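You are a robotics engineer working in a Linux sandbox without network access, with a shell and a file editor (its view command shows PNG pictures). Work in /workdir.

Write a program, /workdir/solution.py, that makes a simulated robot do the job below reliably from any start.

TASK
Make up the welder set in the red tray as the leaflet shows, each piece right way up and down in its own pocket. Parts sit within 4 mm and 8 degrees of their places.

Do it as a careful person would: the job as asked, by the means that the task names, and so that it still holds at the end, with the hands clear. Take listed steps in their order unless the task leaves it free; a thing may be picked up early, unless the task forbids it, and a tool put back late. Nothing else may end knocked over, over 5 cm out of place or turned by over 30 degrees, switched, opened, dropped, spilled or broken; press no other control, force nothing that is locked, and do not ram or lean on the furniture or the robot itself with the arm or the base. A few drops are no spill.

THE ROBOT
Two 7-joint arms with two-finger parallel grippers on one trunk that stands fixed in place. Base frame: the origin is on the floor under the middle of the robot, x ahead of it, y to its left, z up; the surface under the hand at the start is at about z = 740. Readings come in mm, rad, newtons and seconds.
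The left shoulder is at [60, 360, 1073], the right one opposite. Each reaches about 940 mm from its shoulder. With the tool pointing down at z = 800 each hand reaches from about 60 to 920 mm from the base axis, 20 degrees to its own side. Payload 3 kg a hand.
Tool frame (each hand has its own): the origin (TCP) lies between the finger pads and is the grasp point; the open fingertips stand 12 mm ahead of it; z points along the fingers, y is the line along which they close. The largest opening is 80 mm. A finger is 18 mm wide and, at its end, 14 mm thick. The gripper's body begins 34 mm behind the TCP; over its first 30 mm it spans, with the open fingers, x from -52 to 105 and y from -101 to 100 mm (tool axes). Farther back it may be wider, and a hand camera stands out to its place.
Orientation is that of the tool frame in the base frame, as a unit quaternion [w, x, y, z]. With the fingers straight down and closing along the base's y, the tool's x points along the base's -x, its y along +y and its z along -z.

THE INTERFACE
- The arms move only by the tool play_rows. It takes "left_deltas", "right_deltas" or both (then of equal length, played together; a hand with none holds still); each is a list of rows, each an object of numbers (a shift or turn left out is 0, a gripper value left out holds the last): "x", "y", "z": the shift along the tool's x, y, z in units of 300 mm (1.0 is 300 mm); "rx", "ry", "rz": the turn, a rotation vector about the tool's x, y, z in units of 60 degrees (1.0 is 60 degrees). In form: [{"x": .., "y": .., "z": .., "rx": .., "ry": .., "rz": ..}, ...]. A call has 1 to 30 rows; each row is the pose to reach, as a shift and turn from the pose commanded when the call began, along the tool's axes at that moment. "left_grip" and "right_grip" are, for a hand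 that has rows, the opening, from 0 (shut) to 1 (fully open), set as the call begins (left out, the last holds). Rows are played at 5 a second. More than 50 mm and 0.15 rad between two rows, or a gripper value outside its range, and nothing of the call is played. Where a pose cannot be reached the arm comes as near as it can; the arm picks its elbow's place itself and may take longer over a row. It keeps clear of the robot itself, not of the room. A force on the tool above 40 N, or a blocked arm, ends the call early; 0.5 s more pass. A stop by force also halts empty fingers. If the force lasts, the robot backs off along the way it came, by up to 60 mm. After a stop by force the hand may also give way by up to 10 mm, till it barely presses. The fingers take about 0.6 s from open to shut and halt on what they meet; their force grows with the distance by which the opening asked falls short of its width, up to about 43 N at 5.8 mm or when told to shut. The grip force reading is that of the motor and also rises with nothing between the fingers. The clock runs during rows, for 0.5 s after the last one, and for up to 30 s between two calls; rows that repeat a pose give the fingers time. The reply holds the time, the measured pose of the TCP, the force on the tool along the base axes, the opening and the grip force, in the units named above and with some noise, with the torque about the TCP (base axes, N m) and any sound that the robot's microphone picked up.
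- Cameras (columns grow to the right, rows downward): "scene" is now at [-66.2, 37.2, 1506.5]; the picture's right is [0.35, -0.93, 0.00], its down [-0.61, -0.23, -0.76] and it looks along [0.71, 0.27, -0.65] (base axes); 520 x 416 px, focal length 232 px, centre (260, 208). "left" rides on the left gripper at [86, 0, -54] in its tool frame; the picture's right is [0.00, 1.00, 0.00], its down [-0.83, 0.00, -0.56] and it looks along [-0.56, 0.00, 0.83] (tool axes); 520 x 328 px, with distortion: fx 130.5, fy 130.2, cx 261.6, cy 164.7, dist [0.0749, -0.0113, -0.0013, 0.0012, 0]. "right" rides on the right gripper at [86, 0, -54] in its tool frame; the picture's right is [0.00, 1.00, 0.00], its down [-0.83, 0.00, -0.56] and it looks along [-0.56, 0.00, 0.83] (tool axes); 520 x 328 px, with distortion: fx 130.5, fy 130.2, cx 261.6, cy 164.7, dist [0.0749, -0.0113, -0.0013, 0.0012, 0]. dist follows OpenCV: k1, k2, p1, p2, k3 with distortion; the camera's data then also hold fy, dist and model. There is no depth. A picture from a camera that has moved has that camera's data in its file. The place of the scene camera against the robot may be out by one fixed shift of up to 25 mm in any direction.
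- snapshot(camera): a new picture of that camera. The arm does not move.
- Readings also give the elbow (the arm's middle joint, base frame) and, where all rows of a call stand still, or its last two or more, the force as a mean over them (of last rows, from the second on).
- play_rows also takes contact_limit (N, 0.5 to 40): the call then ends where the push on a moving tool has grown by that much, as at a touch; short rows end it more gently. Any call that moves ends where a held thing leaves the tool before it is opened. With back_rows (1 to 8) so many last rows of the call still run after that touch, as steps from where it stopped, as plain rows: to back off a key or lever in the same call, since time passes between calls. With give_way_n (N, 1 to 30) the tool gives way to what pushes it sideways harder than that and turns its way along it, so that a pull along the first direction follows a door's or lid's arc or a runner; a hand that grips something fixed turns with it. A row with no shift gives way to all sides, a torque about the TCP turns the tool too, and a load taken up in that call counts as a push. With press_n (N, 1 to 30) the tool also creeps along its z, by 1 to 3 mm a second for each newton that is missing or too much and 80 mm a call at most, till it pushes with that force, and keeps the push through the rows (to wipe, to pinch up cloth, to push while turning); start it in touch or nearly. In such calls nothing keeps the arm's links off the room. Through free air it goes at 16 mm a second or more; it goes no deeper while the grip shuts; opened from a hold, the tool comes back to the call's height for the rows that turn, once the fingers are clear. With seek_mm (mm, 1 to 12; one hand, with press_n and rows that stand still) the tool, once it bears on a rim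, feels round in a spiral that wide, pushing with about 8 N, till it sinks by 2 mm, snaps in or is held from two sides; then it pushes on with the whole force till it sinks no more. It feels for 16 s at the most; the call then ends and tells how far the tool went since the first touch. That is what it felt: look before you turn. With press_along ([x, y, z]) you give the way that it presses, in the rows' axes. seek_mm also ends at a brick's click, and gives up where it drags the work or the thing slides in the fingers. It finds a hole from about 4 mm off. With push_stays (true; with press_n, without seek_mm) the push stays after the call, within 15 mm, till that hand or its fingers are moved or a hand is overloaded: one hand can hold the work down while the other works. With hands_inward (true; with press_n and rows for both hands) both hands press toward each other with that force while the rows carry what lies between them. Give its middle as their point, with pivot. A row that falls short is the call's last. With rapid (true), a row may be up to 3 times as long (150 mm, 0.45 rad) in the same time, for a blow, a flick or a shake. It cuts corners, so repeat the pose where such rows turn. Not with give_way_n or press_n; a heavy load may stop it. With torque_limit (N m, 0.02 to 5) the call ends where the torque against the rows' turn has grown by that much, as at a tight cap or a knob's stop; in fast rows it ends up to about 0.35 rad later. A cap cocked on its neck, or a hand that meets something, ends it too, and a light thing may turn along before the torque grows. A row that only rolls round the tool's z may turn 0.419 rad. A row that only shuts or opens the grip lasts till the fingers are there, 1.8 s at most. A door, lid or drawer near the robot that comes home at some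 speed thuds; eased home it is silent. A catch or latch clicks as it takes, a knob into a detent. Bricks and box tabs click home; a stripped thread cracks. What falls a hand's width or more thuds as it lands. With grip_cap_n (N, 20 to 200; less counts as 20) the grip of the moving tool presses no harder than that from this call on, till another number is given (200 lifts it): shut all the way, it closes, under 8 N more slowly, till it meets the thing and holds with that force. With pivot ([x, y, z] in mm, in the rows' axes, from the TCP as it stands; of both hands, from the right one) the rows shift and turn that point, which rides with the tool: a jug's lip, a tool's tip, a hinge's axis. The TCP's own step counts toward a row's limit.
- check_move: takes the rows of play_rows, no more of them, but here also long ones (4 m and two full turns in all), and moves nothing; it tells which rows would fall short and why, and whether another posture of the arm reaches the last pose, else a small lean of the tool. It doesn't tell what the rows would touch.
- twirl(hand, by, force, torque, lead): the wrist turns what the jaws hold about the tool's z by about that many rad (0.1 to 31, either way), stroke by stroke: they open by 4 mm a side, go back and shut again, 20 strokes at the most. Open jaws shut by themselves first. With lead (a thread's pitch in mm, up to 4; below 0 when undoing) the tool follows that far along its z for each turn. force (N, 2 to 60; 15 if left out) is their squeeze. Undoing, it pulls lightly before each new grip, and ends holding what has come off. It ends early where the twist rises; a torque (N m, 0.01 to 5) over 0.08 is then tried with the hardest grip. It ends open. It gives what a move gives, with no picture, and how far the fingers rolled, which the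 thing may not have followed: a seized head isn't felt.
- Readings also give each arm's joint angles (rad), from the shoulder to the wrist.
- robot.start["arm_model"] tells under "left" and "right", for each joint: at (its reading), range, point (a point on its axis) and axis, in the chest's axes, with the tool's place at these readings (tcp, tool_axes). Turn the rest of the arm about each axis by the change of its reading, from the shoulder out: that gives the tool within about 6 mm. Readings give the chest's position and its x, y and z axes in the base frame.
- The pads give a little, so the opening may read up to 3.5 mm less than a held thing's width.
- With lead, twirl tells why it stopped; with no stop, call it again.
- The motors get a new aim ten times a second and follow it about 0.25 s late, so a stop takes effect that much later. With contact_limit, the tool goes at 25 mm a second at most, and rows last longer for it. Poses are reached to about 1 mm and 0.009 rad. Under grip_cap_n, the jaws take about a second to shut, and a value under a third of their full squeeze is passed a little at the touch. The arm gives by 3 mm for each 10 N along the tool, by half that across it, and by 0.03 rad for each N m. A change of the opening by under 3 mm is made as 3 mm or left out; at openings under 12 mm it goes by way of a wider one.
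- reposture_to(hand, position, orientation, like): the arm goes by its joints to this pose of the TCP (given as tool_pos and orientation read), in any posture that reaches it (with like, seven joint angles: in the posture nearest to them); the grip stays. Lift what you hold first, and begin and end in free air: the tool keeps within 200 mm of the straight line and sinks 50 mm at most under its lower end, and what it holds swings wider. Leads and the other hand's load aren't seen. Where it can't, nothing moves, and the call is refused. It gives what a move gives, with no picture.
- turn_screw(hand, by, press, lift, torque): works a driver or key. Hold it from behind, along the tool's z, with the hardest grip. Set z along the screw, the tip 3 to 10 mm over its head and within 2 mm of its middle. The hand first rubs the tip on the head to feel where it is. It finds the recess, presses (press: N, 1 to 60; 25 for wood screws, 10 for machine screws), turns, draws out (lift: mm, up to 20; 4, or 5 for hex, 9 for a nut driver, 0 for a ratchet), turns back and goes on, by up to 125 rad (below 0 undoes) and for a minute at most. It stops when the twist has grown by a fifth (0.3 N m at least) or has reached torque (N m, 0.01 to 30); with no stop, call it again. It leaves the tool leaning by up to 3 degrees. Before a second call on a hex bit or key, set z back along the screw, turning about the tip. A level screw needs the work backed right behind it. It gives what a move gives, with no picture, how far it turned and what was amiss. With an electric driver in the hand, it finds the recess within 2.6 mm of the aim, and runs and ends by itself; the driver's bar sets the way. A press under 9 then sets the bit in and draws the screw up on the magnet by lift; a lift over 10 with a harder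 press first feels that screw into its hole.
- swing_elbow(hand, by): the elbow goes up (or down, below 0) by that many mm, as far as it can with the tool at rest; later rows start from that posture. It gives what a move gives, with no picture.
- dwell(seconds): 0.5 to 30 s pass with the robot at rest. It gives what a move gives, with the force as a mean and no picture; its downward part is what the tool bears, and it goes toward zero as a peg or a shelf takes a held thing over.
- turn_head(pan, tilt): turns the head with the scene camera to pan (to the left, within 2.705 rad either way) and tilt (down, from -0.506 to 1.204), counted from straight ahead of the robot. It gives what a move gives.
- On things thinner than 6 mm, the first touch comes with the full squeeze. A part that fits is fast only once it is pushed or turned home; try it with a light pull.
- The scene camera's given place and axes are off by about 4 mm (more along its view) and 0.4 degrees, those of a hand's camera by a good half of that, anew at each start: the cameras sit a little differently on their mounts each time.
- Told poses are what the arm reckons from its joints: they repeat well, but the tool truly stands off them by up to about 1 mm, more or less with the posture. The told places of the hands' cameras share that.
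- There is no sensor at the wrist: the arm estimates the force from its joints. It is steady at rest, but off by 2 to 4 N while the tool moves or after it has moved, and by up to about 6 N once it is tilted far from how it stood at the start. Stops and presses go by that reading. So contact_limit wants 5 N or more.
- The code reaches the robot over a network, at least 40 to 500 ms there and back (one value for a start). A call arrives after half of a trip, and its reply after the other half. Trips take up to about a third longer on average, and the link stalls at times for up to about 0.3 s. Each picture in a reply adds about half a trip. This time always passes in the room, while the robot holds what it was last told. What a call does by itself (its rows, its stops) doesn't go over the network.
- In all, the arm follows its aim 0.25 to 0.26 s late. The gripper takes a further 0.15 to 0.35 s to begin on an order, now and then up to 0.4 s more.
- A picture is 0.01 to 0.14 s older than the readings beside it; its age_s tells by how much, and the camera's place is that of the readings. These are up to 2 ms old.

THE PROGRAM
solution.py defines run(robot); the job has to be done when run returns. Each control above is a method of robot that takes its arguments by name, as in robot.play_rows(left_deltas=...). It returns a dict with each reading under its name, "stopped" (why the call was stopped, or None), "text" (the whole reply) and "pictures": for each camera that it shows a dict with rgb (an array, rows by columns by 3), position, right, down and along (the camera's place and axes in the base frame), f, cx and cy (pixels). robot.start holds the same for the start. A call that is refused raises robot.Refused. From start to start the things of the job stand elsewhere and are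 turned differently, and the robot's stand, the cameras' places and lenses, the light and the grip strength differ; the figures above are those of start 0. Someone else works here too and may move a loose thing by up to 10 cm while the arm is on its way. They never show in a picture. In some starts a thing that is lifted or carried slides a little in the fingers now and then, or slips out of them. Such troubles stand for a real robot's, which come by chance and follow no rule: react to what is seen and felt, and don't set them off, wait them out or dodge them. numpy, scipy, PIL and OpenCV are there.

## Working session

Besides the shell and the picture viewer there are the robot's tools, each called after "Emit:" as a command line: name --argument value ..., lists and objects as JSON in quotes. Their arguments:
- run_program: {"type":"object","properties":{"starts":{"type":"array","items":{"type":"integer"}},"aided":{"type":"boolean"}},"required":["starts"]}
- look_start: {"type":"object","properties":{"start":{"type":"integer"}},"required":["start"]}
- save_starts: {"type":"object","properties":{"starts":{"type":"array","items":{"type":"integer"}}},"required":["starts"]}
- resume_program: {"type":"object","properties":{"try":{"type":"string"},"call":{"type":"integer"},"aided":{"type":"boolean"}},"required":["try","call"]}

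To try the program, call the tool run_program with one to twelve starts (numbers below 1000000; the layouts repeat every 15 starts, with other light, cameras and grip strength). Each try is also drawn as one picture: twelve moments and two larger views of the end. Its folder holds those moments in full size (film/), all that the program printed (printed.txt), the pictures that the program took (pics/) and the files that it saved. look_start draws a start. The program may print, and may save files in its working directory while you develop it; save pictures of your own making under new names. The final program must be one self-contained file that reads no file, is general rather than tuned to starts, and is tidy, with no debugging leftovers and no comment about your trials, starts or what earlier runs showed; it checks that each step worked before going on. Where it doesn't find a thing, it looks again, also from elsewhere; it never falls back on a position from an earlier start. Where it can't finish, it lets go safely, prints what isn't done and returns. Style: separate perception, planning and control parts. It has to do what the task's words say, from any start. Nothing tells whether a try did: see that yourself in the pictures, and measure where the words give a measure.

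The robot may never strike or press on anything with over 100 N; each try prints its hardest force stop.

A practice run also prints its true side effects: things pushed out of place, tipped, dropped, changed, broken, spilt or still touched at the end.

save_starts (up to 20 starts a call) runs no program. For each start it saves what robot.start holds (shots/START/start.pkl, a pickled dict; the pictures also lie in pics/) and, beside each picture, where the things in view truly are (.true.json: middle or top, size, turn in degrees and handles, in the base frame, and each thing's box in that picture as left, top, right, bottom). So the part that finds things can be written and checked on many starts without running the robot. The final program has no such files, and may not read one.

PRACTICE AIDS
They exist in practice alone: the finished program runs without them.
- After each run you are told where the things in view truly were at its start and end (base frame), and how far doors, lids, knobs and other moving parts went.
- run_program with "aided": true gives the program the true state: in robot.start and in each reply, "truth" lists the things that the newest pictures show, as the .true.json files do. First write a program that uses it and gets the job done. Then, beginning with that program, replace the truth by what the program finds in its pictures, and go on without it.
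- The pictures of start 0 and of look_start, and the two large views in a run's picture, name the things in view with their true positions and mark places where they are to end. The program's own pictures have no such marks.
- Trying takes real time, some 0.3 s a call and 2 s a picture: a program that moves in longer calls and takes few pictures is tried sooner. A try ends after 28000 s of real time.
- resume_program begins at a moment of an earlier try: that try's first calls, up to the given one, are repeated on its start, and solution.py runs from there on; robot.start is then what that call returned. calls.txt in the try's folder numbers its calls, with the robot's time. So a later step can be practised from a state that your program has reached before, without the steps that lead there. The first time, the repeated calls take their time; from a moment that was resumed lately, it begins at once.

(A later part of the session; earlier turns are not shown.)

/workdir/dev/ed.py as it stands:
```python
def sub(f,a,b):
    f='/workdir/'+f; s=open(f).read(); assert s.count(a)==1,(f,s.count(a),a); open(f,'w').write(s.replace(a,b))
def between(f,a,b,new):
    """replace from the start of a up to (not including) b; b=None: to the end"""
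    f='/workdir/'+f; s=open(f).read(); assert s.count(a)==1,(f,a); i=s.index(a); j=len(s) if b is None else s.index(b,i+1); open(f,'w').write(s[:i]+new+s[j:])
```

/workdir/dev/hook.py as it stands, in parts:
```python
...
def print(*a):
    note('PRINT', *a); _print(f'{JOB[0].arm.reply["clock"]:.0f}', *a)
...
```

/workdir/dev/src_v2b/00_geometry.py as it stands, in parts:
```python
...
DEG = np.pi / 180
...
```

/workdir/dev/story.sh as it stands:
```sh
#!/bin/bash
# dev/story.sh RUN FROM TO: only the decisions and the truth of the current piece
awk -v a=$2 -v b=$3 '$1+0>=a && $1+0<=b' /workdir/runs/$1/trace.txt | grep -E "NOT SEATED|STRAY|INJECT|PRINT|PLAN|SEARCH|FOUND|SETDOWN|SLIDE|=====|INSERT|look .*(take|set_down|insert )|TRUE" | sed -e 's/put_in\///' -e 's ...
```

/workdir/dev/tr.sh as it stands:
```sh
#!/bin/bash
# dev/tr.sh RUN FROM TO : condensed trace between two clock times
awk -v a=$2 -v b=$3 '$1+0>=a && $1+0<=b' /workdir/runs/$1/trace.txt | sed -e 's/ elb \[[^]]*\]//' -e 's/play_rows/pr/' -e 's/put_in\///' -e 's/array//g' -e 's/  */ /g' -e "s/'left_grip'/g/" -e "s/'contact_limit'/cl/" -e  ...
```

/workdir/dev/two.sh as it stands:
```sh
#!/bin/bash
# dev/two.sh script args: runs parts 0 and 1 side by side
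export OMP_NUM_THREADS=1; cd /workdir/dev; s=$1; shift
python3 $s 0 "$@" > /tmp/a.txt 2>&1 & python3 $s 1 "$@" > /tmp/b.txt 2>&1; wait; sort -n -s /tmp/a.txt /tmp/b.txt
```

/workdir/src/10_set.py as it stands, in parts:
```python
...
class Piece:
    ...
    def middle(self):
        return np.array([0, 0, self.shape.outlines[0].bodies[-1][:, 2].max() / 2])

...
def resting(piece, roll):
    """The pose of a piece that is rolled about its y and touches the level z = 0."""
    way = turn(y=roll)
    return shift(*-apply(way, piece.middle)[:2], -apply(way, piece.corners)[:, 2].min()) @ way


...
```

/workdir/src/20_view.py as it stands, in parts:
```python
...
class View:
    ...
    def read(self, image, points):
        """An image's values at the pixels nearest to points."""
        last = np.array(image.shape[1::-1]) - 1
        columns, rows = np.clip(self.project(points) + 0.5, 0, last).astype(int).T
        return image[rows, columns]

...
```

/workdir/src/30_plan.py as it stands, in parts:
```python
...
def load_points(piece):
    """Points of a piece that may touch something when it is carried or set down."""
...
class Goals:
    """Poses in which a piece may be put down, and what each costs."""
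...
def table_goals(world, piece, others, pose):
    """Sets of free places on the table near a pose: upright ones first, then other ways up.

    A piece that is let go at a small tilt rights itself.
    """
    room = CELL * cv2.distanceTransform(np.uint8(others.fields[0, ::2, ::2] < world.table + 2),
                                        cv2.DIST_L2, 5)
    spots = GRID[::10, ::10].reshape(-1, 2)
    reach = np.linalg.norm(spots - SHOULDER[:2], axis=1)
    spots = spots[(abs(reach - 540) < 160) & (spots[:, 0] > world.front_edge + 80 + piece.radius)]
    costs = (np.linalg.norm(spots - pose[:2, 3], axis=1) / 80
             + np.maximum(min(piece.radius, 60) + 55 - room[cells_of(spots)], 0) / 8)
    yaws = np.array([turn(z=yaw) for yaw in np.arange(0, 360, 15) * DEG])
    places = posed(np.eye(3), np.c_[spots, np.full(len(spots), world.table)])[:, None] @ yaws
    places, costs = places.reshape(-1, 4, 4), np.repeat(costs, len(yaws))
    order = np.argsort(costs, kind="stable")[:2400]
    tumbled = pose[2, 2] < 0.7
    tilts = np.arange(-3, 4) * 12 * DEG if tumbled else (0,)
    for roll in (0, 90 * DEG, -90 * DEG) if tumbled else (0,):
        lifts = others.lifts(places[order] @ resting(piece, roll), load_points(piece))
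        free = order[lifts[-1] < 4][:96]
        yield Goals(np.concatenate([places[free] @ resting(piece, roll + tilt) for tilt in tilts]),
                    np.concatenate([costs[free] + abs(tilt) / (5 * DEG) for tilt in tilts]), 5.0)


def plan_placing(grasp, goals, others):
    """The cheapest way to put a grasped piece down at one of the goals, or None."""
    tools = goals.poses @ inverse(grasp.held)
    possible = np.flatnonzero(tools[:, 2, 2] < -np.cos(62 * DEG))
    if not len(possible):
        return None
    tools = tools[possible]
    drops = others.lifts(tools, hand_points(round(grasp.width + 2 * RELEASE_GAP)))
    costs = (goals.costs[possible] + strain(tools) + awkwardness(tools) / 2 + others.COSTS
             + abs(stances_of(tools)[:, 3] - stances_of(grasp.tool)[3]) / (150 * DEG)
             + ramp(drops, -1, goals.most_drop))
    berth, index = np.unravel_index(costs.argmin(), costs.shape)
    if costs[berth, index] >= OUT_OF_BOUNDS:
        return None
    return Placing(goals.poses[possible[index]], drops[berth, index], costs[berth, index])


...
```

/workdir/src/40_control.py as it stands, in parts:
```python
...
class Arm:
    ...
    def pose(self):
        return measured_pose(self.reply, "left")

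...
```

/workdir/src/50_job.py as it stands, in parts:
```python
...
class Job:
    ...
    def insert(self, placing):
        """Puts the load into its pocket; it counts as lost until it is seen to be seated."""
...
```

```bash
cd /workdir; cat > /tmp/e4.py <<'EOF'
exec(open('/workdir/dev/ed.py').read())
F='src/30_plan.py'
between(F,'    tumbled = pose[2, 2] < 0.7','def plan_placing','''    tumbled = pose[2, 2] < 0.7
    balance = np.arctan2(piece.width / 2, piece.middle[2])
    for roll in (0, 90 * DEG, -90 * DEG) if tumbled else (0,):
        lifts = others.lifts(places[order] @ resting(piece, roll), load_points(piece))
        free = order[lifts[-1] < 4][:96]
        tipping = 90 * DEG - balance if roll else balance
        shares = np.linspace(-0.8, 0.8, 7) if tumbled else (0,)
        ways = [resting(piece, roll + share * tipping) for share in shares]
        yield Goals(np.concatenate([places[free] @ way for way in ways]),
                    np.concatenate([costs[free] + 16 * share ** 2 for share in shares]), 5.0)


''')
sub(F,"    A piece that is let go at a small tilt rights itself.","    A piece that is let go short of its tipping point rights itself.")
EOF
python3 /tmp/e4.py; time dev/two.sh t_tumble.py; dev/build.sh dev/hook.py
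```

```text
0 10 20 mm socket 90 w32 21+6 [  5 -29]->[17 48] t13 3s | direct
1 0 20 mm socket 90 w32 19+11 [  0 -14]->[-11  49] t26 3s | direct
2 7 20 mm socket 180 w32 9+11 [ 0 35]->[  0 -33] t112 3s | w32 2+9 [  0 -10]->[ 0 54] t26 3s | direct
3 9 20 mm socket 180 w32 11+6 [ 0 50]->[  0 -29] t101 3s | w32 6+6 [  0 -25]->[ 0 52] t13 3s | direct
4 14 40 mm socket 90 w52 9+7 [ -7 -20]->[-5 55] t15 3s | direct
5 4 40 mm socket 90 w52 6+6 [ 0 40]->[  0 -35] t15 4s | direct
6 8 40 mm socket 180 w52 7+5 [ 0 50]->[  0 -31] t99 4s | w52 0+9 [0 0]->[ 0 61] t29 4s | direct
7 1 40 mm socket 180 w52 6+6 [ 0 45]->[  0 -36] t99 5s | w52 0+10 [0 0]->[ 0 61] t29 3s | direct
8 0 20 mm spigot 97 w20 5+15 [  0 -12]->[ 0 58] t27 1s | direct
9 2 20 mm spigot 97 w20 10+11 [  0 -22]->[ 0 57] t18 1s | direct
10 2 20 mm spigot 180 w26 4+8 [ 0 30]->[  0 -30] t120 6s | w20 8+6 [  0 -25]->[ 0 56] t9 2s | direct
11 11 20 mm spigot 180 w26 7+9 [ 0 35]->[  0 -25] t120 3s | w20 8+7 [  0 -25]->[ 0 56] t9 2s | direct
12 4 40 mm spigot 97 w38 3+2 [1 0]->[8 0] t90 2s | w40 1+12 [ 0 -5]->[ 0 60] t25 3s | direct
13 3 40 mm spigot 97 w38 9+2 [ 8 -2]->[15 -3] t90 1s | w40 4+9 [ 0 -5]->[ 0 60] t25 3s | direct
14 2 40 mm spigot 180 w46 6+6 [ 0 45]->[  0 -33] t102 5s | w40 3+10 [  0 -10]->[ 0 55] t25 4s | direct
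15 11 40 mm spigot 180 w46 6+6 [ 0 45]->[  0 -33] t102 5s | w40 5+9 [  0 -10]->[ 0 55] t25 3s | direct
16 1 tape measure 90 w52 3+10 [ 0 -5]->[ 0 49] t36 4s | direct
17 9 tape measure 90 w52 3+10 [ 0 20]->[  0 -34] t36 5s | direct
18 9 tape measure 180 w52 8+7 [ 0 50]->[  0 -34] t96 4s | w52 0+9 [0 0]->[ 0 54] t36 3s | direct
19 9 tape measure 180 w52 7+5 [ 0 50]->[  0 -34] t96 4s | w52 0+9 [0 0]->[ 0 54] t36 4s | direct
20 14 welder stand 90 w22 14+13 [-22 -10]->[31 -6] t37 8s | direct
21 13 welder stand 90 w22 15+15 [22 13]->[-31   8] t37 8s | direct
22 5 welder stand 180 w40 18+14 [22  3]->[-33   2] t125 6s | w22 17+13 [-22  -5]->[30 -3] t37 7s | direct
23 2 welder stand 180 w40 15+13 [-22  -8]->[33 -5] t125 6s | w22 16+13 [22  5]->[-30   3] t37 7s | direct
24 5 pipe welder 180 w58 15+10 [14 28]->[-59  10] t108 2s | w42 11+9 [-6 43]->[56 24] t30 3s | direct
25 1 pipe welder 180 w58 16+10 [15 10]->[-58   4] t108 1s | w42 15+10 [-6 43]->[56 24] t30 3s | direct
2103 solution.py
real	1m21.647s
user	2m39.106s
sys	0m0.959s
```

Emit:
run_program --starts '[47,38,21,29]' --aided true

```text
start 47: the program ran to its end; ended at 591 s after 335 calls; force stops 0; side effects: none; picture: runs/019_start47/film.png
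truly, at the start (base frame, mm): moulded set tray middle [485.0, 498.0, 752.0], turned -167.0 degrees; twenty millimetre socket die middle [471.0, 162.0, 754.0], turned 108.0 degrees; twenty millimetre spigot die middle [520.0, 276.0, 755.0], turned -7.0 degrees; twenty-five millimetre socket die middle [377.0, 85.0, 755.0], turned 15.0 degrees; twenty-five millimetre spigot die middle [672.0, 106.0, 756.0], turned 18.0 degrees; thirty-two millimetre socket die middle [369.0, 177.0, 756.0], turned -74.0 degrees; thirty-two millimetre spigot die middle [596.0, 255.0, 757.0], turned -119.0 degrees; forty millimetre socket die middle [692.0, 188.0, 758.0], turned -30.0 degrees; forty millimetre spigot die middle [562.0, 120.0, 759.0], turned -86.0 degrees; tested pipe welder middle [565.0, 778.0, 768.0], turned -11.0 degrees; welder stand middle [551.0, 963.0, 759.0], turned -42.0 degrees; wax marker middle [675.0, 928.0, 748.0], turned -3.0 degrees; round tape measure middle [303.0, 781.0, 751.0], turned 58.0 degrees; ceramic spacer middle [500.0, 5.0, 752.0], turned -90.0 degrees; ceramic spacer middle [552.0, 5.0, 752.0], turned -90.0 degrees; short spacer middle [605.0, 20.0, 747.0], turned -90.0 degrees
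truly, at the end (base frame, mm): moulded set tray middle [484.0, 498.0, 752.0], turned -167.0 degrees; twenty millimetre socket die middle [609.0, 555.0, 766.0], turned 101.0 degrees; twenty millimetre spigot die middle [596.0, 613.0, 769.0], turned -13.0 degrees; twenty-five millimetre socket die middle [556.0, 542.0, 767.0], turned 22.0 degrees; twenty-five millimetre spigot die middle [544.0, 602.0, 770.0], turned 19.0 degrees; thirty-two millimetre socket die middle [497.0, 529.0, 768.0], turned -77.0 degrees; thirty-two millimetre spigot die middle [482.0, 588.0, 771.0], turned -122.0 degrees; forty millimetre socket die middle [428.0, 514.0, 770.0], turned -36.0 degrees; forty millimetre spigot die middle [415.0, 571.0, 773.0], turned -92.0 degrees; tested pipe welder middle [497.0, 440.0, 776.0], turned -168.0 degrees; welder stand middle [362.0, 533.0, 769.0], turned -167.0 degrees; wax marker middle [326.0, 527.0, 765.0], turned 12.0 degrees; round tape measure middle [596.0, 496.0, 765.0], turned 53.0 degrees; leaflet middle [834.0, 503.0, 873.0], turned -90.0 degrees; mounting flange middle [515.0, -555.0, 747.0], turned -90.0 degrees
591 The welder set is made up.

start 38: the program ran to its end; ended at 562 s after 303 calls; force stops 0; side effects: none; picture: runs/019_start38/film.png
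truly, at the start (base frame, mm): moulded set tray middle [654.0, 424.0, 752.0], turned -87.0 degrees; twenty millimetre socket die middle [719.0, 112.0, 754.0], turned -171.0 degrees; twenty millimetre spigot die middle [705.0, 15.0, 755.0], turned 116.0 degrees; twenty-five millimetre socket die middle [574.0, 88.0, 755.0], turned 118.0 degrees; twenty-five millimetre spigot die middle [853.0, 113.0, 756.0], turned 129.0 degrees; thirty-two millimetre socket die middle [565.0, 177.0, 756.0], turned -101.0 degrees; thirty-two millimetre spigot die middle [646.0, 148.0, 757.0], turned -20.0 degrees; forty millimetre socket die middle [372.0, 294.0, 758.0], turned 110.0 degrees; forty millimetre spigot die middle [784.0, 158.0, 759.0], turned 27.0 degrees; tested pipe welder middle [647.0, 668.0, 768.0], turned 2.0 degrees; welder stand middle [629.0, 867.0, 759.0], turned 91.0 degrees; wax marker middle [866.0, 724.0, 748.0], turned -87.0 degrees; round tape measure middle [348.0, 603.0, 751.0], turned 48.0 degrees; ceramic spacer middle [550.0, -45.0, 752.0], turned -90.0 degrees; ceramic spacer middle [602.0, -45.0, 752.0], turned -90.0 degrees; short spacer middle [655.0, -30.0, 747.0], turned -90.0 degrees
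truly, at the end (base frame, mm): moulded set tray middle [654.0, 424.0, 752.0], turned -86.0 degrees; twenty millimetre socket die middle [618.0, 557.0, 766.0], turned -176.0 degrees; twenty millimetre spigot die middle [558.0, 553.0, 769.0], turned 118.0 degrees; twenty-five millimetre socket die middle [622.0, 502.0, 767.0], turned 123.0 degrees; twenty-five millimetre spigot die middle [561.0, 499.0, 770.0], turned 124.0 degrees; thirty-two millimetre socket die middle [625.0, 440.0, 768.0], turned -106.0 degrees; thirty-two millimetre spigot die middle [565.0, 437.0, 771.0], turned -17.0 degrees; forty millimetre socket die middle [629.0, 371.0, 770.0], turned 118.0 degrees; forty millimetre spigot die middle [569.0, 368.0, 773.0], turned 20.0 degrees; tested pipe welder middle [713.0, 428.0, 776.0], turned -87.0 degrees; welder stand middle [599.0, 309.0, 769.0], turned 94.0 degrees; wax marker middle [602.0, 272.0, 765.0], turned -87.0 degrees; round tape measure middle [674.0, 534.0, 765.0], turned 43.0 degrees; leaflet middle [924.0, 420.0, 873.0], turned -90.0 degrees; mounting flange middle [565.0, -605.0, 747.0], turned -90.0 degrees
562 The welder set is made up.

start 21: the program ran to its end; ended at 641 s after 338 calls; force stops 1, the hardest at 40 N; side effects: none; picture: runs/019_start21/film.png
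truly, at the start (base frame, mm): moulded set tray middle [485.0, 375.0, 752.0], turned 161.0 degrees; twenty millimetre socket die middle [401.0, 129.0, 754.0], turned 33.0 degrees; twenty millimetre spigot die middle [659.0, -18.0, 755.0], turned 123.0 degrees; twenty-five millimetre socket die middle [369.0, 45.0, 755.0], turned 45.0 degrees; twenty-five millimetre spigot die middle [769.0, 96.0, 756.0], turned 147.0 degrees; thirty-two millimetre socket die middle [756.0, -35.0, 756.0], turned -26.0 degrees; thirty-two millimetre spigot die middle [515.0, 146.0, 757.0], turned -49.0 degrees; forty millimetre socket die middle [531.0, 69.0, 758.0], turned -151.0 degrees; forty millimetre spigot die middle [701.0, 97.0, 759.0], turned -171.0 degrees; tested pipe welder middle [548.0, 665.0, 768.0], turned 1.0 degrees; welder stand middle [811.0, 759.0, 759.0], turned -152.0 degrees; wax marker middle [696.0, 791.0, 748.0], turned 0.0 degrees; round tape measure middle [566.0, 796.0, 751.0], turned 96.0 degrees; ceramic spacer middle [500.0, -95.0, 752.0], turned -90.0 degrees; ceramic spacer middle [552.0, -95.0, 752.0], turned -90.0 degrees; short spacer middle [605.0, -80.0, 747.0], turned -90.0 degrees
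truly, at the end (base frame, mm): moulded set tray middle [486.0, 375.0, 752.0], turned 161.0 degrees; twenty millimetre socket die middle [621.0, 357.0, 766.0], turned 31.0 degrees; twenty millimetre spigot die middle [640.0, 414.0, 769.0], turned 117.0 degrees; twenty-five millimetre socket die middle [570.0, 375.0, 767.0], turned 42.0 degrees; twenty-five millimetre spigot die middle [589.0, 431.0, 770.0], turned 141.0 degrees; thirty-two millimetre socket die middle [512.0, 395.0, 768.0], turned 11.0 degrees; thirty-two millimetre spigot die middle [531.0, 452.0, 771.0], turned -57.0 degrees; forty millimetre socket die middle [445.0, 418.0, 770.0], turned -155.0 degrees; forty millimetre spigot die middle [466.0, 475.0, 773.0], turned -164.0 degrees; tested pipe welder middle [466.0, 321.0, 776.0], turned 161.0 degrees; welder stand middle [401.0, 469.0, 769.0], turned 161.0 degrees; wax marker middle [364.0, 483.0, 766.0], turned -19.0 degrees; round tape measure middle [579.0, 314.0, 765.0], turned 86.0 degrees; leaflet middle [844.0, 360.0, 873.0], turned -90.0 degrees; mounting flange middle [515.0, -655.0, 747.0], turned -90.0 degrees; heat shield middle [510.0, -225.0, 747.0], turned -90.0 degrees
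590 pipe welder: it has slid in the fingers.
641 The welder set is made up.

start 29: the program ran to its end; ended at 606 s after 313 calls; force stops 0; side effects: none; picture: runs/019_start29/film.png
truly, at the start (base frame, mm): moulded set tray middle [577.0, 388.0, 752.0], turned -91.0 degrees; twenty millimetre socket die middle [660.0, 89.0, 754.0], turned 72.0 degrees; twenty millimetre spigot die middle [710.0, 9.0, 755.0], turned 107.0 degrees; twenty-five millimetre socket die middle [585.0, 135.0, 755.0], turned -76.0 degrees; twenty-five millimetre spigot die middle [516.0, 187.0, 756.0], turned 74.0 degrees; thirty-two millimetre socket die middle [809.0, 56.0, 756.0], turned 10.0 degrees; thirty-two millimetre spigot die middle [631.0, 25.0, 757.0], turned 76.0 degrees; forty millimetre socket die middle [328.0, 331.0, 758.0], turned 49.0 degrees; forty millimetre spigot die middle [734.0, 96.0, 759.0], turned -87.0 degrees; tested pipe welder middle [731.0, 684.0, 768.0], turned 177.0 degrees; welder stand middle [827.0, 785.0, 759.0], turned -89.0 degrees; wax marker middle [563.0, 785.0, 748.0], turned 75.0 degrees; round tape measure middle [397.0, 709.0, 751.0], turned 142.0 degrees; ceramic spacer middle [500.0, -95.0, 752.0], turned -90.0 degrees; ceramic spacer middle [552.0, -95.0, 752.0], turned -90.0 degrees; short spacer middle [605.0, -80.0, 747.0], turned -90.0 degrees
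truly, at the end (base frame, mm): moulded set tray middle [577.0, 388.0, 752.0], turned -90.0 degrees; twenty millimetre socket die middle [550.0, 523.0, 766.0], turned 77.0 degrees; twenty millimetre spigot die middle [491.0, 524.0, 769.0], turned 104.0 degrees; twenty-five millimetre socket die middle [550.0, 468.0, 767.0], turned -75.0 degrees; twenty-five millimetre spigot die middle [491.0, 470.0, 770.0], turned 77.0 degrees; thirty-two millimetre socket die middle [551.0, 406.0, 768.0], turned 36.0 degrees; thirty-two millimetre spigot die middle [490.0, 407.0, 771.0], turned 80.0 degrees; forty millimetre socket die middle [550.0, 336.0, 770.0], turned 13.0 degrees; forty millimetre spigot die middle [489.0, 337.0, 773.0], turned -89.0 degrees; tested pipe welder middle [635.0, 388.0, 776.0], turned -90.0 degrees; welder stand middle [515.0, 277.0, 769.0], turned -90.0 degrees; wax marker middle [515.0, 240.0, 765.0], turned 90.0 degrees; round tape measure middle [606.0, 496.0, 765.0], turned 143.0 degrees; leaflet middle [849.0, 372.0, 873.0], turned -84.0 degrees; mounting flange middle [515.0, -655.0, 747.0], turned -90.0 degrees; heat shield middle [510.0, -225.0, 747.0], turned -90.0 degrees
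516 pipe welder: it slipped out of the fingers.
606 The welder set is made up.
```

```bash
cd /workdir; cp -r src dev/src_v3; grep -n -E "40 N|blocked|over" runs/019_start21/trace.txt | cut -c1-330; dev/story.sh 019_start21 380 650
```

```text
520:  579.8     play_rows 3 {'press_n': 10, 'seek_mm': 4, 'press_along': [-0.009300011346609698, -0.004180975718022029, 0.9999480132641889]} [503.  321.  798.1] [-109.2   -0.1    3.3] F [0.8, 1.1, -3.5] M [0.02, -0.22, -0.03] o 58.2 elb [ 234.  412. 1344.] stopped in row 3 (left hand): the force on the tool passed its limit at 4
 392.8 ===== wax marker
 392.8 PLAN wax marker 0.3 True [696. 790. 757.5 -89.9 0. 0. ] open 38
 401.1 look 58 take/check_piece ([696, 791, 748], 0, 0
 406.4 look 59 take ([696, 791, 748], 0, 0
 406.4 INSERT drop 2.6 cost 2.2
 449.2 ===== welder stand
 449.2 PLAN welder stand 16.3 False [810.1 754.8 762.7 -94.2 6.9 27.6] open 79
 465.1 look 66 take/check_piece ([811, 759, 759], -152, 0
 471.2 look 67 take ([812, 757, 759], 177, 0
 471.2 SETDOWN [540. 840. 739.] tilt 0 drop -1.7
 478.6 look 68 set_down/check_load ([541, 836, 801], 178, 1
 486.6 look 69 set_down ([540, 837, 759], 178, 0
 486.6 PLAN welder stand 0 True [539.9 837.4 767.5 -92. -0. 0. ] open 62
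 492 look 70 take/check_piece ([540, 837, 759], 178, 0
 498.1 look 71 take ([541, 837, 759], 178, 0
 498.1 INSERT drop 9 cost 4.7
 539.6 ===== pipe welder
 539.6 PLAN pipe welder 2.1 True [515. 650.8 780.5 90.4 0. 0. ] open 80
 543.6 look 78 take/check_piece ([548, 665, 768], 1, 0
 550.8 look 79 take ([549, 666, 768], 1, 0
 550.8 INSERT drop 1 cost 1.4
 589.6 SLIDE [0. 0. 0. 0. 4. 0.]
 589.6 PRINT pipe welder: it has slid in the fingers.
 589.6 INSERT drop 1.6 cost 1.9
 640.7 PRINT The welder set is made up.
```

```bash
cd /workdir; dev/tr.sh 019_start21 406 450 200 | grep -v "fit "; echo ....; dev/tr.sh 019_start21 498 640 260 | grep -v "fit is_seated"
```

```text
 406.4 look 59 take ([696.0, 791.0, 748.0], 0.0, 0, 'in tool', ([ 0.2, 0.2, 10. ]))
 406.4 INSERT drop 2.6 cost 2.2
 406.4 pr 5 {} [695.4 791.3 829.5] [-89.8 -0.2 0.1] F [0.0, 1.4, 0.9] M [0.02, -0.02, -0.02] o 15.4 
 409.0 pr 22 {} [365.9 482.1 829.2] [-109. -0.3 0.2] F [1.2, 1.7, 1.1] M [0.03, 0.15, 0.11] o 15.4 
 414.2 look 60 insert/check_load ([367.0, 483.0, 820.0], -19.0, 0, 'in tool', ([1.2, 0.8, 9.2]))
 414.2 pr 8 {cl: 8} [365.7 482.5 790.2] [-109. -0.2 0.1] F [1.1, 0.3, 0.9] M [0.15, 0.22, 0.26] o 15.4 
 417.1 look 61 insert/check_load ([366.0, 483.0, 780.0], -19.0, 0, 'in tool', ([ 0.5, 0.2, 10.2]))
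 417.1 pr 3 {} [365.8 482.2 789.5] [-109.2 0. -5.5] F [0.4, -0.5, 0.8] M [0.24, -0.17, 0.01] o 15.4 
 419.0 pr 4 {cl: 6} [365.8 482.6 781.8] [-109.2 0. -5.5] F [0.8, 0.1, 0.5] M [0.16, 0.08, 0.0] o 15.4 stopped in row 4 TOUCH; the commanded pose now lies on the row's line, as far along as the tool go
 420.9 dwell 0 {'seconds': 0.5} [365.8 482.5 781.8] [-109.2 0. -5.5] F [0.7, -0.3, 0.5] M [0.18, 0.06, 0.0] o 15.4 
 422.1 pr 2 {cl: 6} [366.4 484.1 781.6] [-109.2 0. -5.5] F [1.1, 0.3, 0.9] M [0.07, 0.11, 0.14] o 15.4 stopped in row 2 TOUCH; the commanded pose now lies on the row's line, as far along as the tool g
 423.5 dwell 0 {'seconds': 0.5} [366.4 484.1 781.6] [-109.2 0. -5.5] F [1.0, 0.2, 1.0] M [0.08, 0.09, 0.14] o 15.4 
 424.8 pr 2 {cl: 6} [365.9 482. 778.2] [-109. -0.3 0.2] F [0.3, 0.4, 1.4] M [0.21, 0.04, 0.03] o 15.4 
 425.9 look 62 insert/release/check_load ([366.0, 482.0, 768.0], -19.0, 0, 'in tool', ([-0. , 0.1, 10.2]))
 425.9 pr 1 {g: 0.3175} [365.7 482. 778.1] [-109. 0. 0.4] F [0.6, -0.4, 1.3] M [0.28, -0.05, 0.09] o 25.3 
 427.9 pr 1 {g: 0.175} [365.2 482.3 778. ] [-109.2 0. 0.4] F [0.2, -0.1, 0.0] M [0.21, 0.05, 0.12] o 16.1 
 429.5 pr 1 {g: 0.3175} [365.2 482.3 778. ] [-109.2 0. 0.4] F [0.3, -0.3, -0.1] M [0.22, 0.07, 0.1] o 26.0 
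 430.7 pr 3 {} [365.2 482.4 807.1] [-109.2 0. 0.4] F [0.7, -0.4, -0.1] M [0.08, 0.1, -0.03] o 26.0 
 432.1 pr 2 {} [366. 482.4 823. ] [-109.3 0. 0.4] F [-0.9, 1.9, 0.7] M [-0.22, -0.08, -0.19] o 26.0 
 433.7 pr 8 {g: 1.0} [365.5 482.6 850.2] [-143.2 0.1 0.3] F [2.0, 1.5, 1.4] M [0.06, 0.18, 0.04] o 79.8 
 436.0 look 63 insert/release/look_around ([366.0, 483.0, 766.0], -19.0, 14, 'in tool', ([ 0.2, -0.2, 84.2]))
 436.0 pr 25 {g: 1.0} [365.2 482.2 850.1] [-28.4 -0.1 0.2] F [1.5, 1.6, 1.2] M [-0.14, 0.16, 0.04] o 79.8 
 442.6 look 64 insert/release/look_around ([366.0, 483.0, 766.0], -19.0, 14, 'in tool', ([-0.6, 1.2, 84.1]))
 442.6 pr 25 {g: 1.0} [365.3 482.6 850.2] [86.5 -0.2 -0. ] F [0.4, -0.3, 0.9] M [0.03, 0.1, 0.1] o 79.8 
 449.2 look 65 insert/release/look_around ([366.0, 483.0, 766.0], -19.0, 14, 'in tool', ([-0.4, -0.4, 84.2]))
 449.2 SEATED wax marker 3
 449.2 ===== welder stand
 449.2 PLAN welder stand 16.3 False [810.1 754.8 762.7 -94.2 6.9 27.6] open 79
 449.2 pr 23 {g: 0.9875} [587.8 618.5 841.3] [-3.5 3.5 13.7] F [0.1, -0.2, 1.2] M [-0.05, 0.07, -0.07] o 79.8 
....
 498.1 look 71 take ([541.0, 837.0, 759.0], 178.0, 0, 'in tool', ([-0.2, 0.6, 8.6]))
 498.1 fit refit ['welder stand'] 0.79 123 [ 0.8 -0.3 0. ] [-0. -0. 0.2]
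 498.1 INSERT drop 9.0 cost 4.7
 498.1 pr 4 {} [540.2 837.2 825. ] [-91.9 -0.1 -0.1] F [1.0, 1.2, -1.7] M [0.05, 0.07, -0.2] o 39.8 
 500.6 pr 19 {} [402.4 471.5 824.8] [-108.7 0. -0.2] F [1.3, 2.5, -1.6] M [-0.13, 0.23, -0.07] o 39.8 
 505.1 look 72 insert/check_load ([403.0, 471.0, 817.0], 161.0, 0, 'in tool', ([-0.3, 0.7, 7.8]))
 505.1 fit follow_tray [] 0.89 221 [-0.2 0.2 0. ] [-0. -0. -0.]
 505.1 pr 6 {cl: 8} [401.5 471.4 799.9] [-109.2 -0.1 -0.1] F [0.5, 0.0, -1.0] M [-0.01, 0.06, 0.08] o 39.8 
 507.7 look 73 insert/check_load ([402.0, 471.0, 792.0], 161.0, 0, 'in tool', ([-0.2, 0.6, 7.9]))
 507.7 fit follow_tray [] 0.84 156 [-0. 0. 0.] [0. 0. 0.]
 507.7 pr 3 {} [401.5 471.9 799.1] [-109. -0.1 5.4] F [1.4, 0.8, -0.1] M [0.02, 0.14, 0.16] o 39.8 
 509.6 pr 4 {cl: 6} [401.4 471.6 794. ] [-108.8 0.2 5.2] F [0.3, 1.4, -1.5] M [0.0, 0.08, 0.15] o 39.8 stopped in row 4 TOUCH; the commanded pose now lies on the row's line, as far along as the tool got
 511.4 dwell 0 {'seconds': 0.5} [401.5 471.5 793.6] [-108.9 -0.2 5.5] F [0.9, 0.9, -1.2] M [0.02, 0.04, 0.18] o 39.8 
 512.6 pr 2 {cl: 6} [401.2 471.1 791. ] [-109.2 -0.4 5.8] F [-1.1, 0.6, 0.2] M [-0.22, -0.06, 0.02] o 39.8 
 513.8 pr 2 {cl: 6} [399.9 468.4 791.2] [-109.2 -0.3 5.7] F [1.5, 2.4, 0.1] M [-0.09, 0.07, 0.11] o 39.8 stopped in row 2 TOUCH; the commanded pose now lies on the row's line, as far along as the tool got
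 515.3 dwell 0 {'seconds': 0.5} [399.9 468.4 791.2] [-109.2 -0.3 5.7] F [1.8, 2.3, -0.1] M [-0.07, 0.07, 0.11] o 39.8 
 516.5 pr 3 {cl: 6} [400.8 470.6 786.5] [-109.3 -0.6 0.4] F [-0.8, 0.6, -0.6] M [0.06, -0.07, 0.06] o 39.8 
 517.9 look 74 insert/release/check_load ([401.0, 470.0, 778.0], 161.0, 3, 'in tool', ([-0.6, 0.5, 8.5]))
 517.9 fit follow_tray [] 0.87 101 [0.1 0.1 0. ] [-0. -0. 0.]
 517.9 pr 1 {g: 0.6224999999999999} [400.7 470.8 786.5] [-109.4 -0.3 0.2] F [1.4, 0.7, 0.7] M [-0.06, 0.16, 0.07] o 49.7 
 519.8 pr 3 {} [400.6 470.7 827.9] [-109.4 -0.2 0.1] F [1.7, 2.0, 0.6] M [-0.21, 0.04, -0.09] o 49.7 
 521.2 pr 9 {g: 1.0} [400.6 470.4 849.2] [-147.1 -0.3 -0. ] F [0.3, 1.2, -0.1] M [0.1, 0.06, -0.2] o 79.8 
 524.2 look 75 insert/release/look_around ([401.0, 469.0, 769.0], 161.0, 0, 'in tool', ([-0.4, 1.7, 80.2]))
 524.2 pr 25 {g: 1.0} [401.1 470.4 849.6] [-32.3 0.1 0.1] F [0.6, 1.6, 0.1] M [-0.04, -0.05, 0.06] o 79.8 
 530.7 swing_elbow 0 {'hand': 'left', 'by': 300} [400.8 470.2 849.4] [-32.4 0. 0.3] F [1.0, 0.4, 1.0] M [0.04, 0.0, -0.01] o 79.8 
 533.1 look 76 insert/release/look_around ([401.0, 469.0, 769.0], 161.0, 0, 'in tool', ([-1.2, -1. , 80.4]))
 533.1 pr 25 {g: 1.0} [400.4 471.3 850.6] [83. -0.1 -0.2] F [0.0, 1.3, 0.1] M [-0.1, -0.18, 0.09] o 79.8 
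 539.6 look 77 insert/release/look_around ([401.0, 469.0, 769.0], 161.0, 0, 'in tool', ([ 2.6, -0.8, 81.6]))
 539.6 fit follow_tray [] 0.79 803 [-0. -0.4 0. ] [-0. 0. -0.]
 539.6 SEATED welder stand 3
 539.6 ===== pipe welder
 539.6 PLAN pipe welder 2.1 True [515. 650.8 780.5 90.4 0. 0. ] open 80
 539.6 pr 9 {g: 1.0} [514.4 651.6 826.7] [90.4 0.1 -0.1] F [0.3, -1.0, 0.1] M [0.3, -0.01, 0.08] o 79.8 
 543.6 look 78 take/check_piece ([548.0, 665.0, 768.0], 1.0, 0, 'in tool', ([-13.1, -33.8, 58.7]))
 543.6 fit refit ['pipe welder'] 0.71 248 [-0.1 1.4 0. ] [0. 0. 0.2]
 543.6 pr 2 {} [514.9 651.7 827. ] [90.4 0.1 -0.1] F [-0.4, 1.3, -0.5] M [-0.01, -0.05, 0.16] o 79.8 
 545.4 pr 10 {cl: 8} [514.7 652.2 781.1] [90.4 -0. -0.2] F [0.5, 0.6, 0.9] M [-0.04, -0.09, 0.23] o 79.8 
 548.1 pr 1 {g: 0.0} [514.7 652. 779.9] [90.6 0. 0.2] F [-1.4, -0.7, 0.8] M [0.26, 0.23, 0.11] o 58.2 
 550.8 look 79 take ([549.0, 666.0, 768.0], 1.0, 0, 'in tool', ([-13.6, -34.5, 11.9]))
 550.8 fit refit ['pipe welder'] 0.71 232 [ 1.3 0.9 -0. ] [-0. 0. -0.1]
 550.8 INSERT drop 1.0 cost 1.4
 550.8 pr 4 {} [515.2 652.4 848.5] [90.6 -0.3 0. ] F [0.9, -0.3, -4.3] M [-0.04, 0.34, 0.07] o 58.2 
 554.1 pr 28 {} [509.7 487.6 848.3] [-8.9 -0.1 -0.1] F [1.2, 0.2, -4.2] M [0.09, 0.12, 0.04] o 58.2 
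 560.5 pr 28 {} [504. 321.8 848.2] [-108.7 0.5 0.2] F [-0.2, -0.1, -5.3] M [-0.01, -0.27, 0.1] o 58.2 
 566.9 swing_elbow 0 {'hand': 'left', 'by': 300} [504.5 321.4 848.9] [-108.7 0.1 0.3] F [-0.4, -0.5, -5.1] M [0.13, -0.28, -0.05] o 58.2 
 568.6 pr 2 {} [503. 322.6 847.7] [-109. 0.1 0.2] F [0.2, 0.8, -4.5] M [0.02, -0.23, 0.17] o 58.2 
 569.7 look 80 insert/check_load ([467.0, 321.0, 836.0], 161.0, 0, 'in tool', ([-13.3, -33.6, 11.6]))
 569.7 fit follow_tray [] 0.65 227 [-0. 0. -0.] [-0. -0. -0.1]
 569.7 pr 8 {cl: 8} [502.9 322.1 811.7] [-109.1 0.1 0.2] F [0.8, 1.4, -5.2] M [-0.14, -0.19, 0.09] o 58.2 
 572.7 look 81 insert/check_load ([467.0, 321.0, 800.0], 161.0, 0, 'in tool', ([-12.8, -33.6, 11.6]))
 572.7 fit follow_tray [] 0.50 168 [-0.3 0.3 0. ] [-0. -0. -0.]
 572.7 pr 2 {} [503. 322.4 807.8] [-109. 0.1 0.2] F [1.2, 0.9, -3.9] M [-0.12, -0.09, 0.08] o 58.2 
 574.5 pr 8 {cl: 6} [502.7 322.6 803.8] [-109. 0.1 0.5] F [0.0, 0.6, -5.1] M [0.05, -0.32, 0.1] o 58.2 stopped in row 4 TOUCH; the commanded pose now lies on the row's line, as far along as the tool got
 576.0 dwell 0 {'seconds': 0.5} [502.6 322.7 803.8] [-109. 0.1 0.5] F [0.5, -0.7, -4.6] M [0.19, -0.18, 0.05] o 58.2 
 577.2 pr 6 {cl: 6} [502.9 322.6 803.9] [-109. 0.2 0.5] F [0.6, -0.1, -3.5] M [0.21, 0.0, 0.01] o 58.2 stopped in row 2 TOUCH; the commanded pose now lies on the row's line, as far along as the tool got
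 578.5 dwell 0 {'seconds': 0.5} [502.9 322.6 803.9] [-109. 0.2 0.5] F [0.7, -0.3, -3.7] M [0.23, 0.01, 0.02] o 58.2 
 579.8 look 82 insert/push_in/check_load ([467.0, 321.0, 792.0], 161.0, 1, 'in tool', ([-13.3, -33.5, 11.6]))
 579.8 fit follow_tray [] 0.74 87 [ 0.4 -0.2 0. ] [-0. -0. 0.1]
 579.8 pr 3 {'press_n': 10, 'seek_mm': 4, 'press_along': [-0.009300011346609698, -0.004180975718022029, 0.9999480132641889]} [503. 321. 798.1] [-109.2 -0.1 3.3] F [0.8, 1.1, -3.5] M [0.02, -0.22, -0.03] o 58.2 stopped in row 3 (left hand): the force on the too
 587.0 dwell 0 {'seconds': 0.5} [503.3 321. 798.2] [-109.2 0. 3.2] F [0.1, -0.1, -3.3] M [0.15, -0.38, -0.06] o 58.2 
 588.3 pr 2 {} [503.4 321. 812.1] [-109.2 0. 3.2] F [0.0, -0.1, -3.4] M [0.08, -0.25, -0.05] o 58.2 
 589.6 look 83 insert/check_load ([468.0, 320.0, 799.0], 161.0, 9, 'in tool', ([-13.3, -33.1, 12.4]))
 589.6 SLIDE [0. 0. 0. 0. 4. 0.]
 589.6 PRINT pipe welder: it has slid in the fingers.
 589.6 INSERT drop 1.6 cost 1.9
 589.6 pr 2 {} [503.4 321.9 831.2] [-109.1 0. 3.2] F [0.3, 1.0, -4.5] M [0.17, -0.2, 0.05] o 58.2 
 591.6 pr 3 {} [503.7 322. 831.7] [-108.8 0. -3.7] F [0.2, 0.0, -4.4] M [-0.05, -0.13, -0.04] o 58.2 
 593.2 look 84 insert/check_load ([468.0, 320.0, 820.0], 161.0, 2, 'in tool', ([-12.6, -33.2, 12.5]))
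 593.2 fit follow_tray [] 0.60 185 [ 0.5 -0.3 0. ] [-0. -0. 0.]
 593.2 pr 4 {cl: 8} [503.7 321.4 813. ] [-108.8 0. -3.7] F [1.0, -0.6, -4.4] M [0.11, -0.02, 0.06] o 58.2 
 595.5 look 85 insert/check_load ([467.0, 319.0, 801.0], 161.0, 3, 'in tool', ([-13.3, -34. , 12.9]))
 595.5 fit follow_tray [] 0.55 134 [-0.1 0.2 0. ] [-0. 0. 0.]
 595.5 pr 2 {} [504.8 322.4 807.4] [-108.8 0. -3.7] F [0.4, 0.0, -5.2] M [-0.04, -0.28, 0.22] o 58.2 
 597.2 pr 7 {cl: 6} [504.8 322.7 805.4] [-108.8 0. -3.7] F [0.4, 0.7, -4.0] M [0.04, -0.15, 0.1] o 58.2 stopped in row 3 TOUCH; the commanded pose now lies on the row's line, as far along as the tool got
 598.5 dwell 0 {'seconds': 0.5} [504.9 322.6 805.6] [-108.8 0. -3.7] F [0.0, 0.5, -4.2] M [0.04, -0.18, 0.1] o 58.2 
 599.8 pr 7 {cl: 6} [505. 322.8 805.3] [-108.8 0. -3.7] F [-0.3, 0.6, -4.2] M [-0.04, -0.35, 0.06] o 58.2 stopped in row 2 TOUCH; the commanded pose now lies on the row's line, as far along as the tool got
 601.1 dwell 0 {'seconds': 0.5} [505.1 322.8 805.1] [-108.8 0. -3.7] F [-0.3, 0.5, -4.4] M [-0.03, -0.35, 0.07] o 58.2 
 602.3 look 86 insert/push_in/check_load ([469.0, 321.0, 793.0], 161.0, 2, 'in tool', ([-12.5, -33.6, 12.9]))
 602.3 fit follow_tray [] 0.68 55 [-0.1 -0. 0. ] [-0. 0. -0.]
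 602.3 pr 3 {'press_n': 10, 'seek_mm': 4, 'press_along': [0.0643449940055874, -0.0006296681187420798, 0.9979275150352761]} [502.3 322.9 787.6] [-109.1 0.3 -4.1] F [0.1, -0.2, -3.7] M [0.08, -0.36, -0.07] o 58.2 stopped in row 3 (left hand): it sank and bears a
 609.8 dwell 0 {'seconds': 0.5} [502.4 322.9 787.6] [-108.9 0.3 -4.1] F [0.1, -0.2, -3.9] M [0.08, -0.34, -0.06] o 58.2 
 611.1 pr 1 {g: 0.8525} [502.5 323. 787.7] [-108.9 0.3 -4.1] F [0.6, 0.9, 1.5] M [0.01, -0.2, 0.02] o 68.3 
 612.4 pr 3 {} [502.1 322.8 834.1] [-108.9 0.3 -4.1] F [1.0, 0.6, -0.3] M [-0.09, 0.01, -0.01] o 68.3 
 613.8 look 87 insert/release ([466.0, 321.0, 776.0], 161.0, 0, 'in tool', ([ -9.2, -33.9, 58.8]))
 613.8 fit follow_tray [] 0.83 123 [ 0. -0.2 0. ] [-0. 0. 0.]
 613.8 SEATED pipe welder 1
 613.8 pr 2 {} [502.6 323. 837.4] [-109.1 0.3 -4.1] F [0.5, 0.1, 0.3] M [0.1, -0.03, 0.06] o 68.3 
 616.1 pr 13 {g: 1.0} [486.1 374.6 870. ] [-162.9 -0.1 0.1] F [0.3, 0.2, 1.0] M [-0.03, -0.22, -0.07] o 80.0 
 619.6 look 88 inspect/look_around ([466.0, 321.0, 776.0], 161.0, 0, 'in tool', ([-35.2, 45.5, 93.8]))
 619.6 pr 25 {g: 1.0} [486.1 375. 870.4] [-48.2 0.2 0.2] F [0.0, 0.5, -0.1] M [-0.01, -0.04, -0.02] o 80.0 
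 626.1 look 89 inspect/look_around ([466.0, 321.0, 776.0], 161.0, 0, 'in tool', ([-27.1, -51.3, 94.2]))
 626.1 pr 25 {g: 1.0} [426.2 374. 870.3] [66.9 0. -0.2] F [0.1, 0.9, 1.5] M [0.02, -0.07, -0.04] o 80.0 
 632.6 pr 4 {g: 1.0} [486.5 374.9 869.8] [66.9 0.1 -0.2] F [1.2, 0.3, 1.6] M [-0.02, 0.06, -0.09] o 80.0 
 634.2 look 90 inspect/look_around ([466.0, 321.0, 776.0], 161.0, 0, 'in tool', ([58. , -2.5, 93.6]))
 634.2 fit follow_tray [] 0.88 666 [-0.1 0.1 0. ] [ 0. 0. -0.1]
 634.2 SEATED 20 mm socket die 3
 634.2 SEATED 25 mm socket die 3
 634.2 SEATED 32 mm socket die 3
 634.2 SEATED 40 mm socket die 3
 634.2 SEATED 20 mm spigot die 3
 634.2 SEATED 25 mm spigot die 3
 634.2 SEATED 32 mm spigot die 3
 634.2 SEATED 40 mm spigot die 3
 634.2 SEATED tape measure 3
 634.2 SEATED wax marker 3
 634.2 SEATED welder stand 3
 634.2 SEATED pipe welder 3
 634.2 pr 5 {} [486. 374.2 970. ] [66.9 0. -0.2] F [1.2, 0.0, 0.7] M [-0.07, 0.1, -0.01] o 80.0 
```

```bash
cd /workdir; cat > /tmp/t.py <<'EOF'
import sys; sys.path.insert(0,'/workdir/dev')
from lib import *
import collections
for d in sorted(glob.glob('/workdir/runs/01[2-9]_start*')):
    if not os.path.exists(d+'/log.pkl'): continue
    D=pickle.load(open(d+'/log.pkl','rb')); seq=[]
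    for l in D['log']:
        for t in l['truth'] or []:
            if t['name']=='wax marker' and l['held'] is None:
                k=(t['centre'][2],t['tilt'])
                if not seq or seq[-1]!=k: seq.append(k)
    print(d.split('/')[-1],' '.join(f'{z:.0f}/{t}' for z,t in seq))
print([t for t in D['truth'].values() if t['name']=='wax marker'])
EOF
python3 /tmp/t.py; for r in runs/01[2349]_start*; do echo -n "$(basename $r): "; awk '/===== wax marker/{f=1} /===== welder stand/{f=0} f' $r/trace.txt | grep -E "look" | tail -1 | sed -e 's/.*(\[/[/;' | cut -c1-10 | tr -d '\n';  awk '/===== wax marker/{f=1} /===== welder stand/{f=0} f' $r/trace.txt | grep -E "look" | tail -1 | grep -o "(\[[0-9., ]*\], [-0-9.]*, [0-9]*" | head -1; done
```

```text
012_start0 748/0 765/0
012_start4 748/0 748/1 765/0
013_start13 748/0 765/0
013_start5 748/0 765/0
014_start16 748/0 765/0
014_start19 748/0 765/0
016_start31 748/0 765/0
016_start33 748/0 772/45 773/45 765/45
016_start35 748/0 772/1 771/1 771/2
016_start36 748/0 772/0 765/0
016_start39 748/0 765/0
016_start43 748/0 748/180
018_start32 748/0 766/27
018_start34 748/0 769/4 765/0
018_start37 748/0 769/4
018_start38 748/0 749/3 748/90
018_start47 748/0 768/4 765/0
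019_start21 748/0 766/14 766/26
019_start29 748/0 765/0
019_start38 748/0 749/1 748/0 765/0
019_start47 748/0 765/0
[{'name': 'wax marker', 'centre': [326.0, 527.0, 765.0], 'size': [16.0, 98.0, 16.0], 'yaw': 12.0, 'tilt': 0, 'foot_top_z': [757.0, 773.0]}]
012_start0: [-19.5,  -([549.0, 221.0, 765.0], -89.0, 0
012_start3: [  1.3,   ([569.0, 229.0, 765.0], -84.0, 0
012_start4: [-28.9,  -([516.0, 222.0, 765.0], 79.0, 0
013_start1: [  0.7,   ([571.0, 233.0, 765.0], 92.0, 0
013_start10: [ 1.4, -0.([557.0, 202.0, 765.0], -93.0, 0
013_start11: [ -0.7,  -([553.0, 200.0, 765.0], -93.0, 0
013_start12: [  0.8,  -([550.0, 221.0, 766.0], 87.0, 13
013_start13: [ 0.1,  0.([505.0, 226.0, 765.0], 94.0, 0
013_start14: [ -1.4,  -([510.0, 303.0, 765.0], 90.0, 0
013_start2: [ -8.9,   ([326.0, 525.0, 765.0], 13.0, 0
013_start5: [  0.1,   ([574.0, 206.0, 765.0], 96.0, 0
013_start6: [  0.8,  -([365.0, 483.0, 765.0], -19.0, 0
013_start7: [ -0.1,  -([382.0, 446.0, 765.0], -170.0, 0
013_start8: [-2.4,  0.([601.0, 272.0, 765.0], -87.0, 0
013_start9: [  0. ,  -([534.0, 266.0, 765.0], -91.0, 0
014_start16: [ 0.5, -0.([569.0, 234.0, 765.0], 92.0, 0
014_start19: [-30.1,  -([515.0, 223.0, 765.0], 80.0, 0
014_start27: [ -1.2,   ([549.0, 220.0, 765.0], 87.0, 0
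014_start29: [  0.1,   ([513.0, 240.0, 765.0], 89.0, 0
019_start21: [-0.4, -0.([366.0, 483.0, 766.0], -19.0, 14
019_start29: [ 1.5,  0.([515.0, 240.0, 765.0], 89.0, 0
019_start38: [ 1.7, -0.([602.0, 272.0, 765.0], -87.0, 0
019_start47: [-9.4,  8.([326.0, 526.0, 765.0], 13.0, 0
```

```bash
cd /workdir; for r in runs/01[2349]_start*; do echo -n "$(basename $r): "; awk '/===== pipe welder/{f=1} f' $r/trace.txt | grep -E "seek_mm|PRINT pipe" | sed -e 's/.*stopped in row 3 (left hand): //' | cut -c1-50 | tr '\n' '|'; echo; done; grep -c seek_mm runs/019*/trace.txt
```

```text
012_start0: 
012_start3: it sank and bears again, or is held from two sides|it sank and bears again, or is held from two sides|
012_start4: 
013_start1: 
013_start10: 
013_start11: 
013_start12: it sank and bears again, or is held from two sides|
013_start13: 
013_start14: 
013_start2: it sank and bears again, or is held from two sides|it sank and bears again, or is held from two sides|
013_start5: 
013_start6: 
013_start7:   494.5 PRINT pipe welder: it slipped out of the f|
013_start8: it sank and bears again, or is held from two sides|
013_start9: 
014_start16: it sank and bears again, or is held from two sides|
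014_start19:   485.2     play_rows 3 {'press_n': 10, 'seek_mm':|
014_start27: 
014_start29:   483.2 PRINT pipe welder: it has slid in the fing|
019_start21: the force on the tool passed its limit at 40 N (th|  589.6 PRINT pipe welder: it has slid in the fing|it sank and bears again, or is held from two sides|
019_start29:   516.3 PRINT pipe welder: it slipped out of the f|
019_start38: 
019_start47: it sank and bears again, or is held from two sides|
runs/019_start21/trace.txt:5
runs/019_start29/trace.txt:0
runs/019_start38/trace.txt:0
runs/019_start47/trace.txt:8
```

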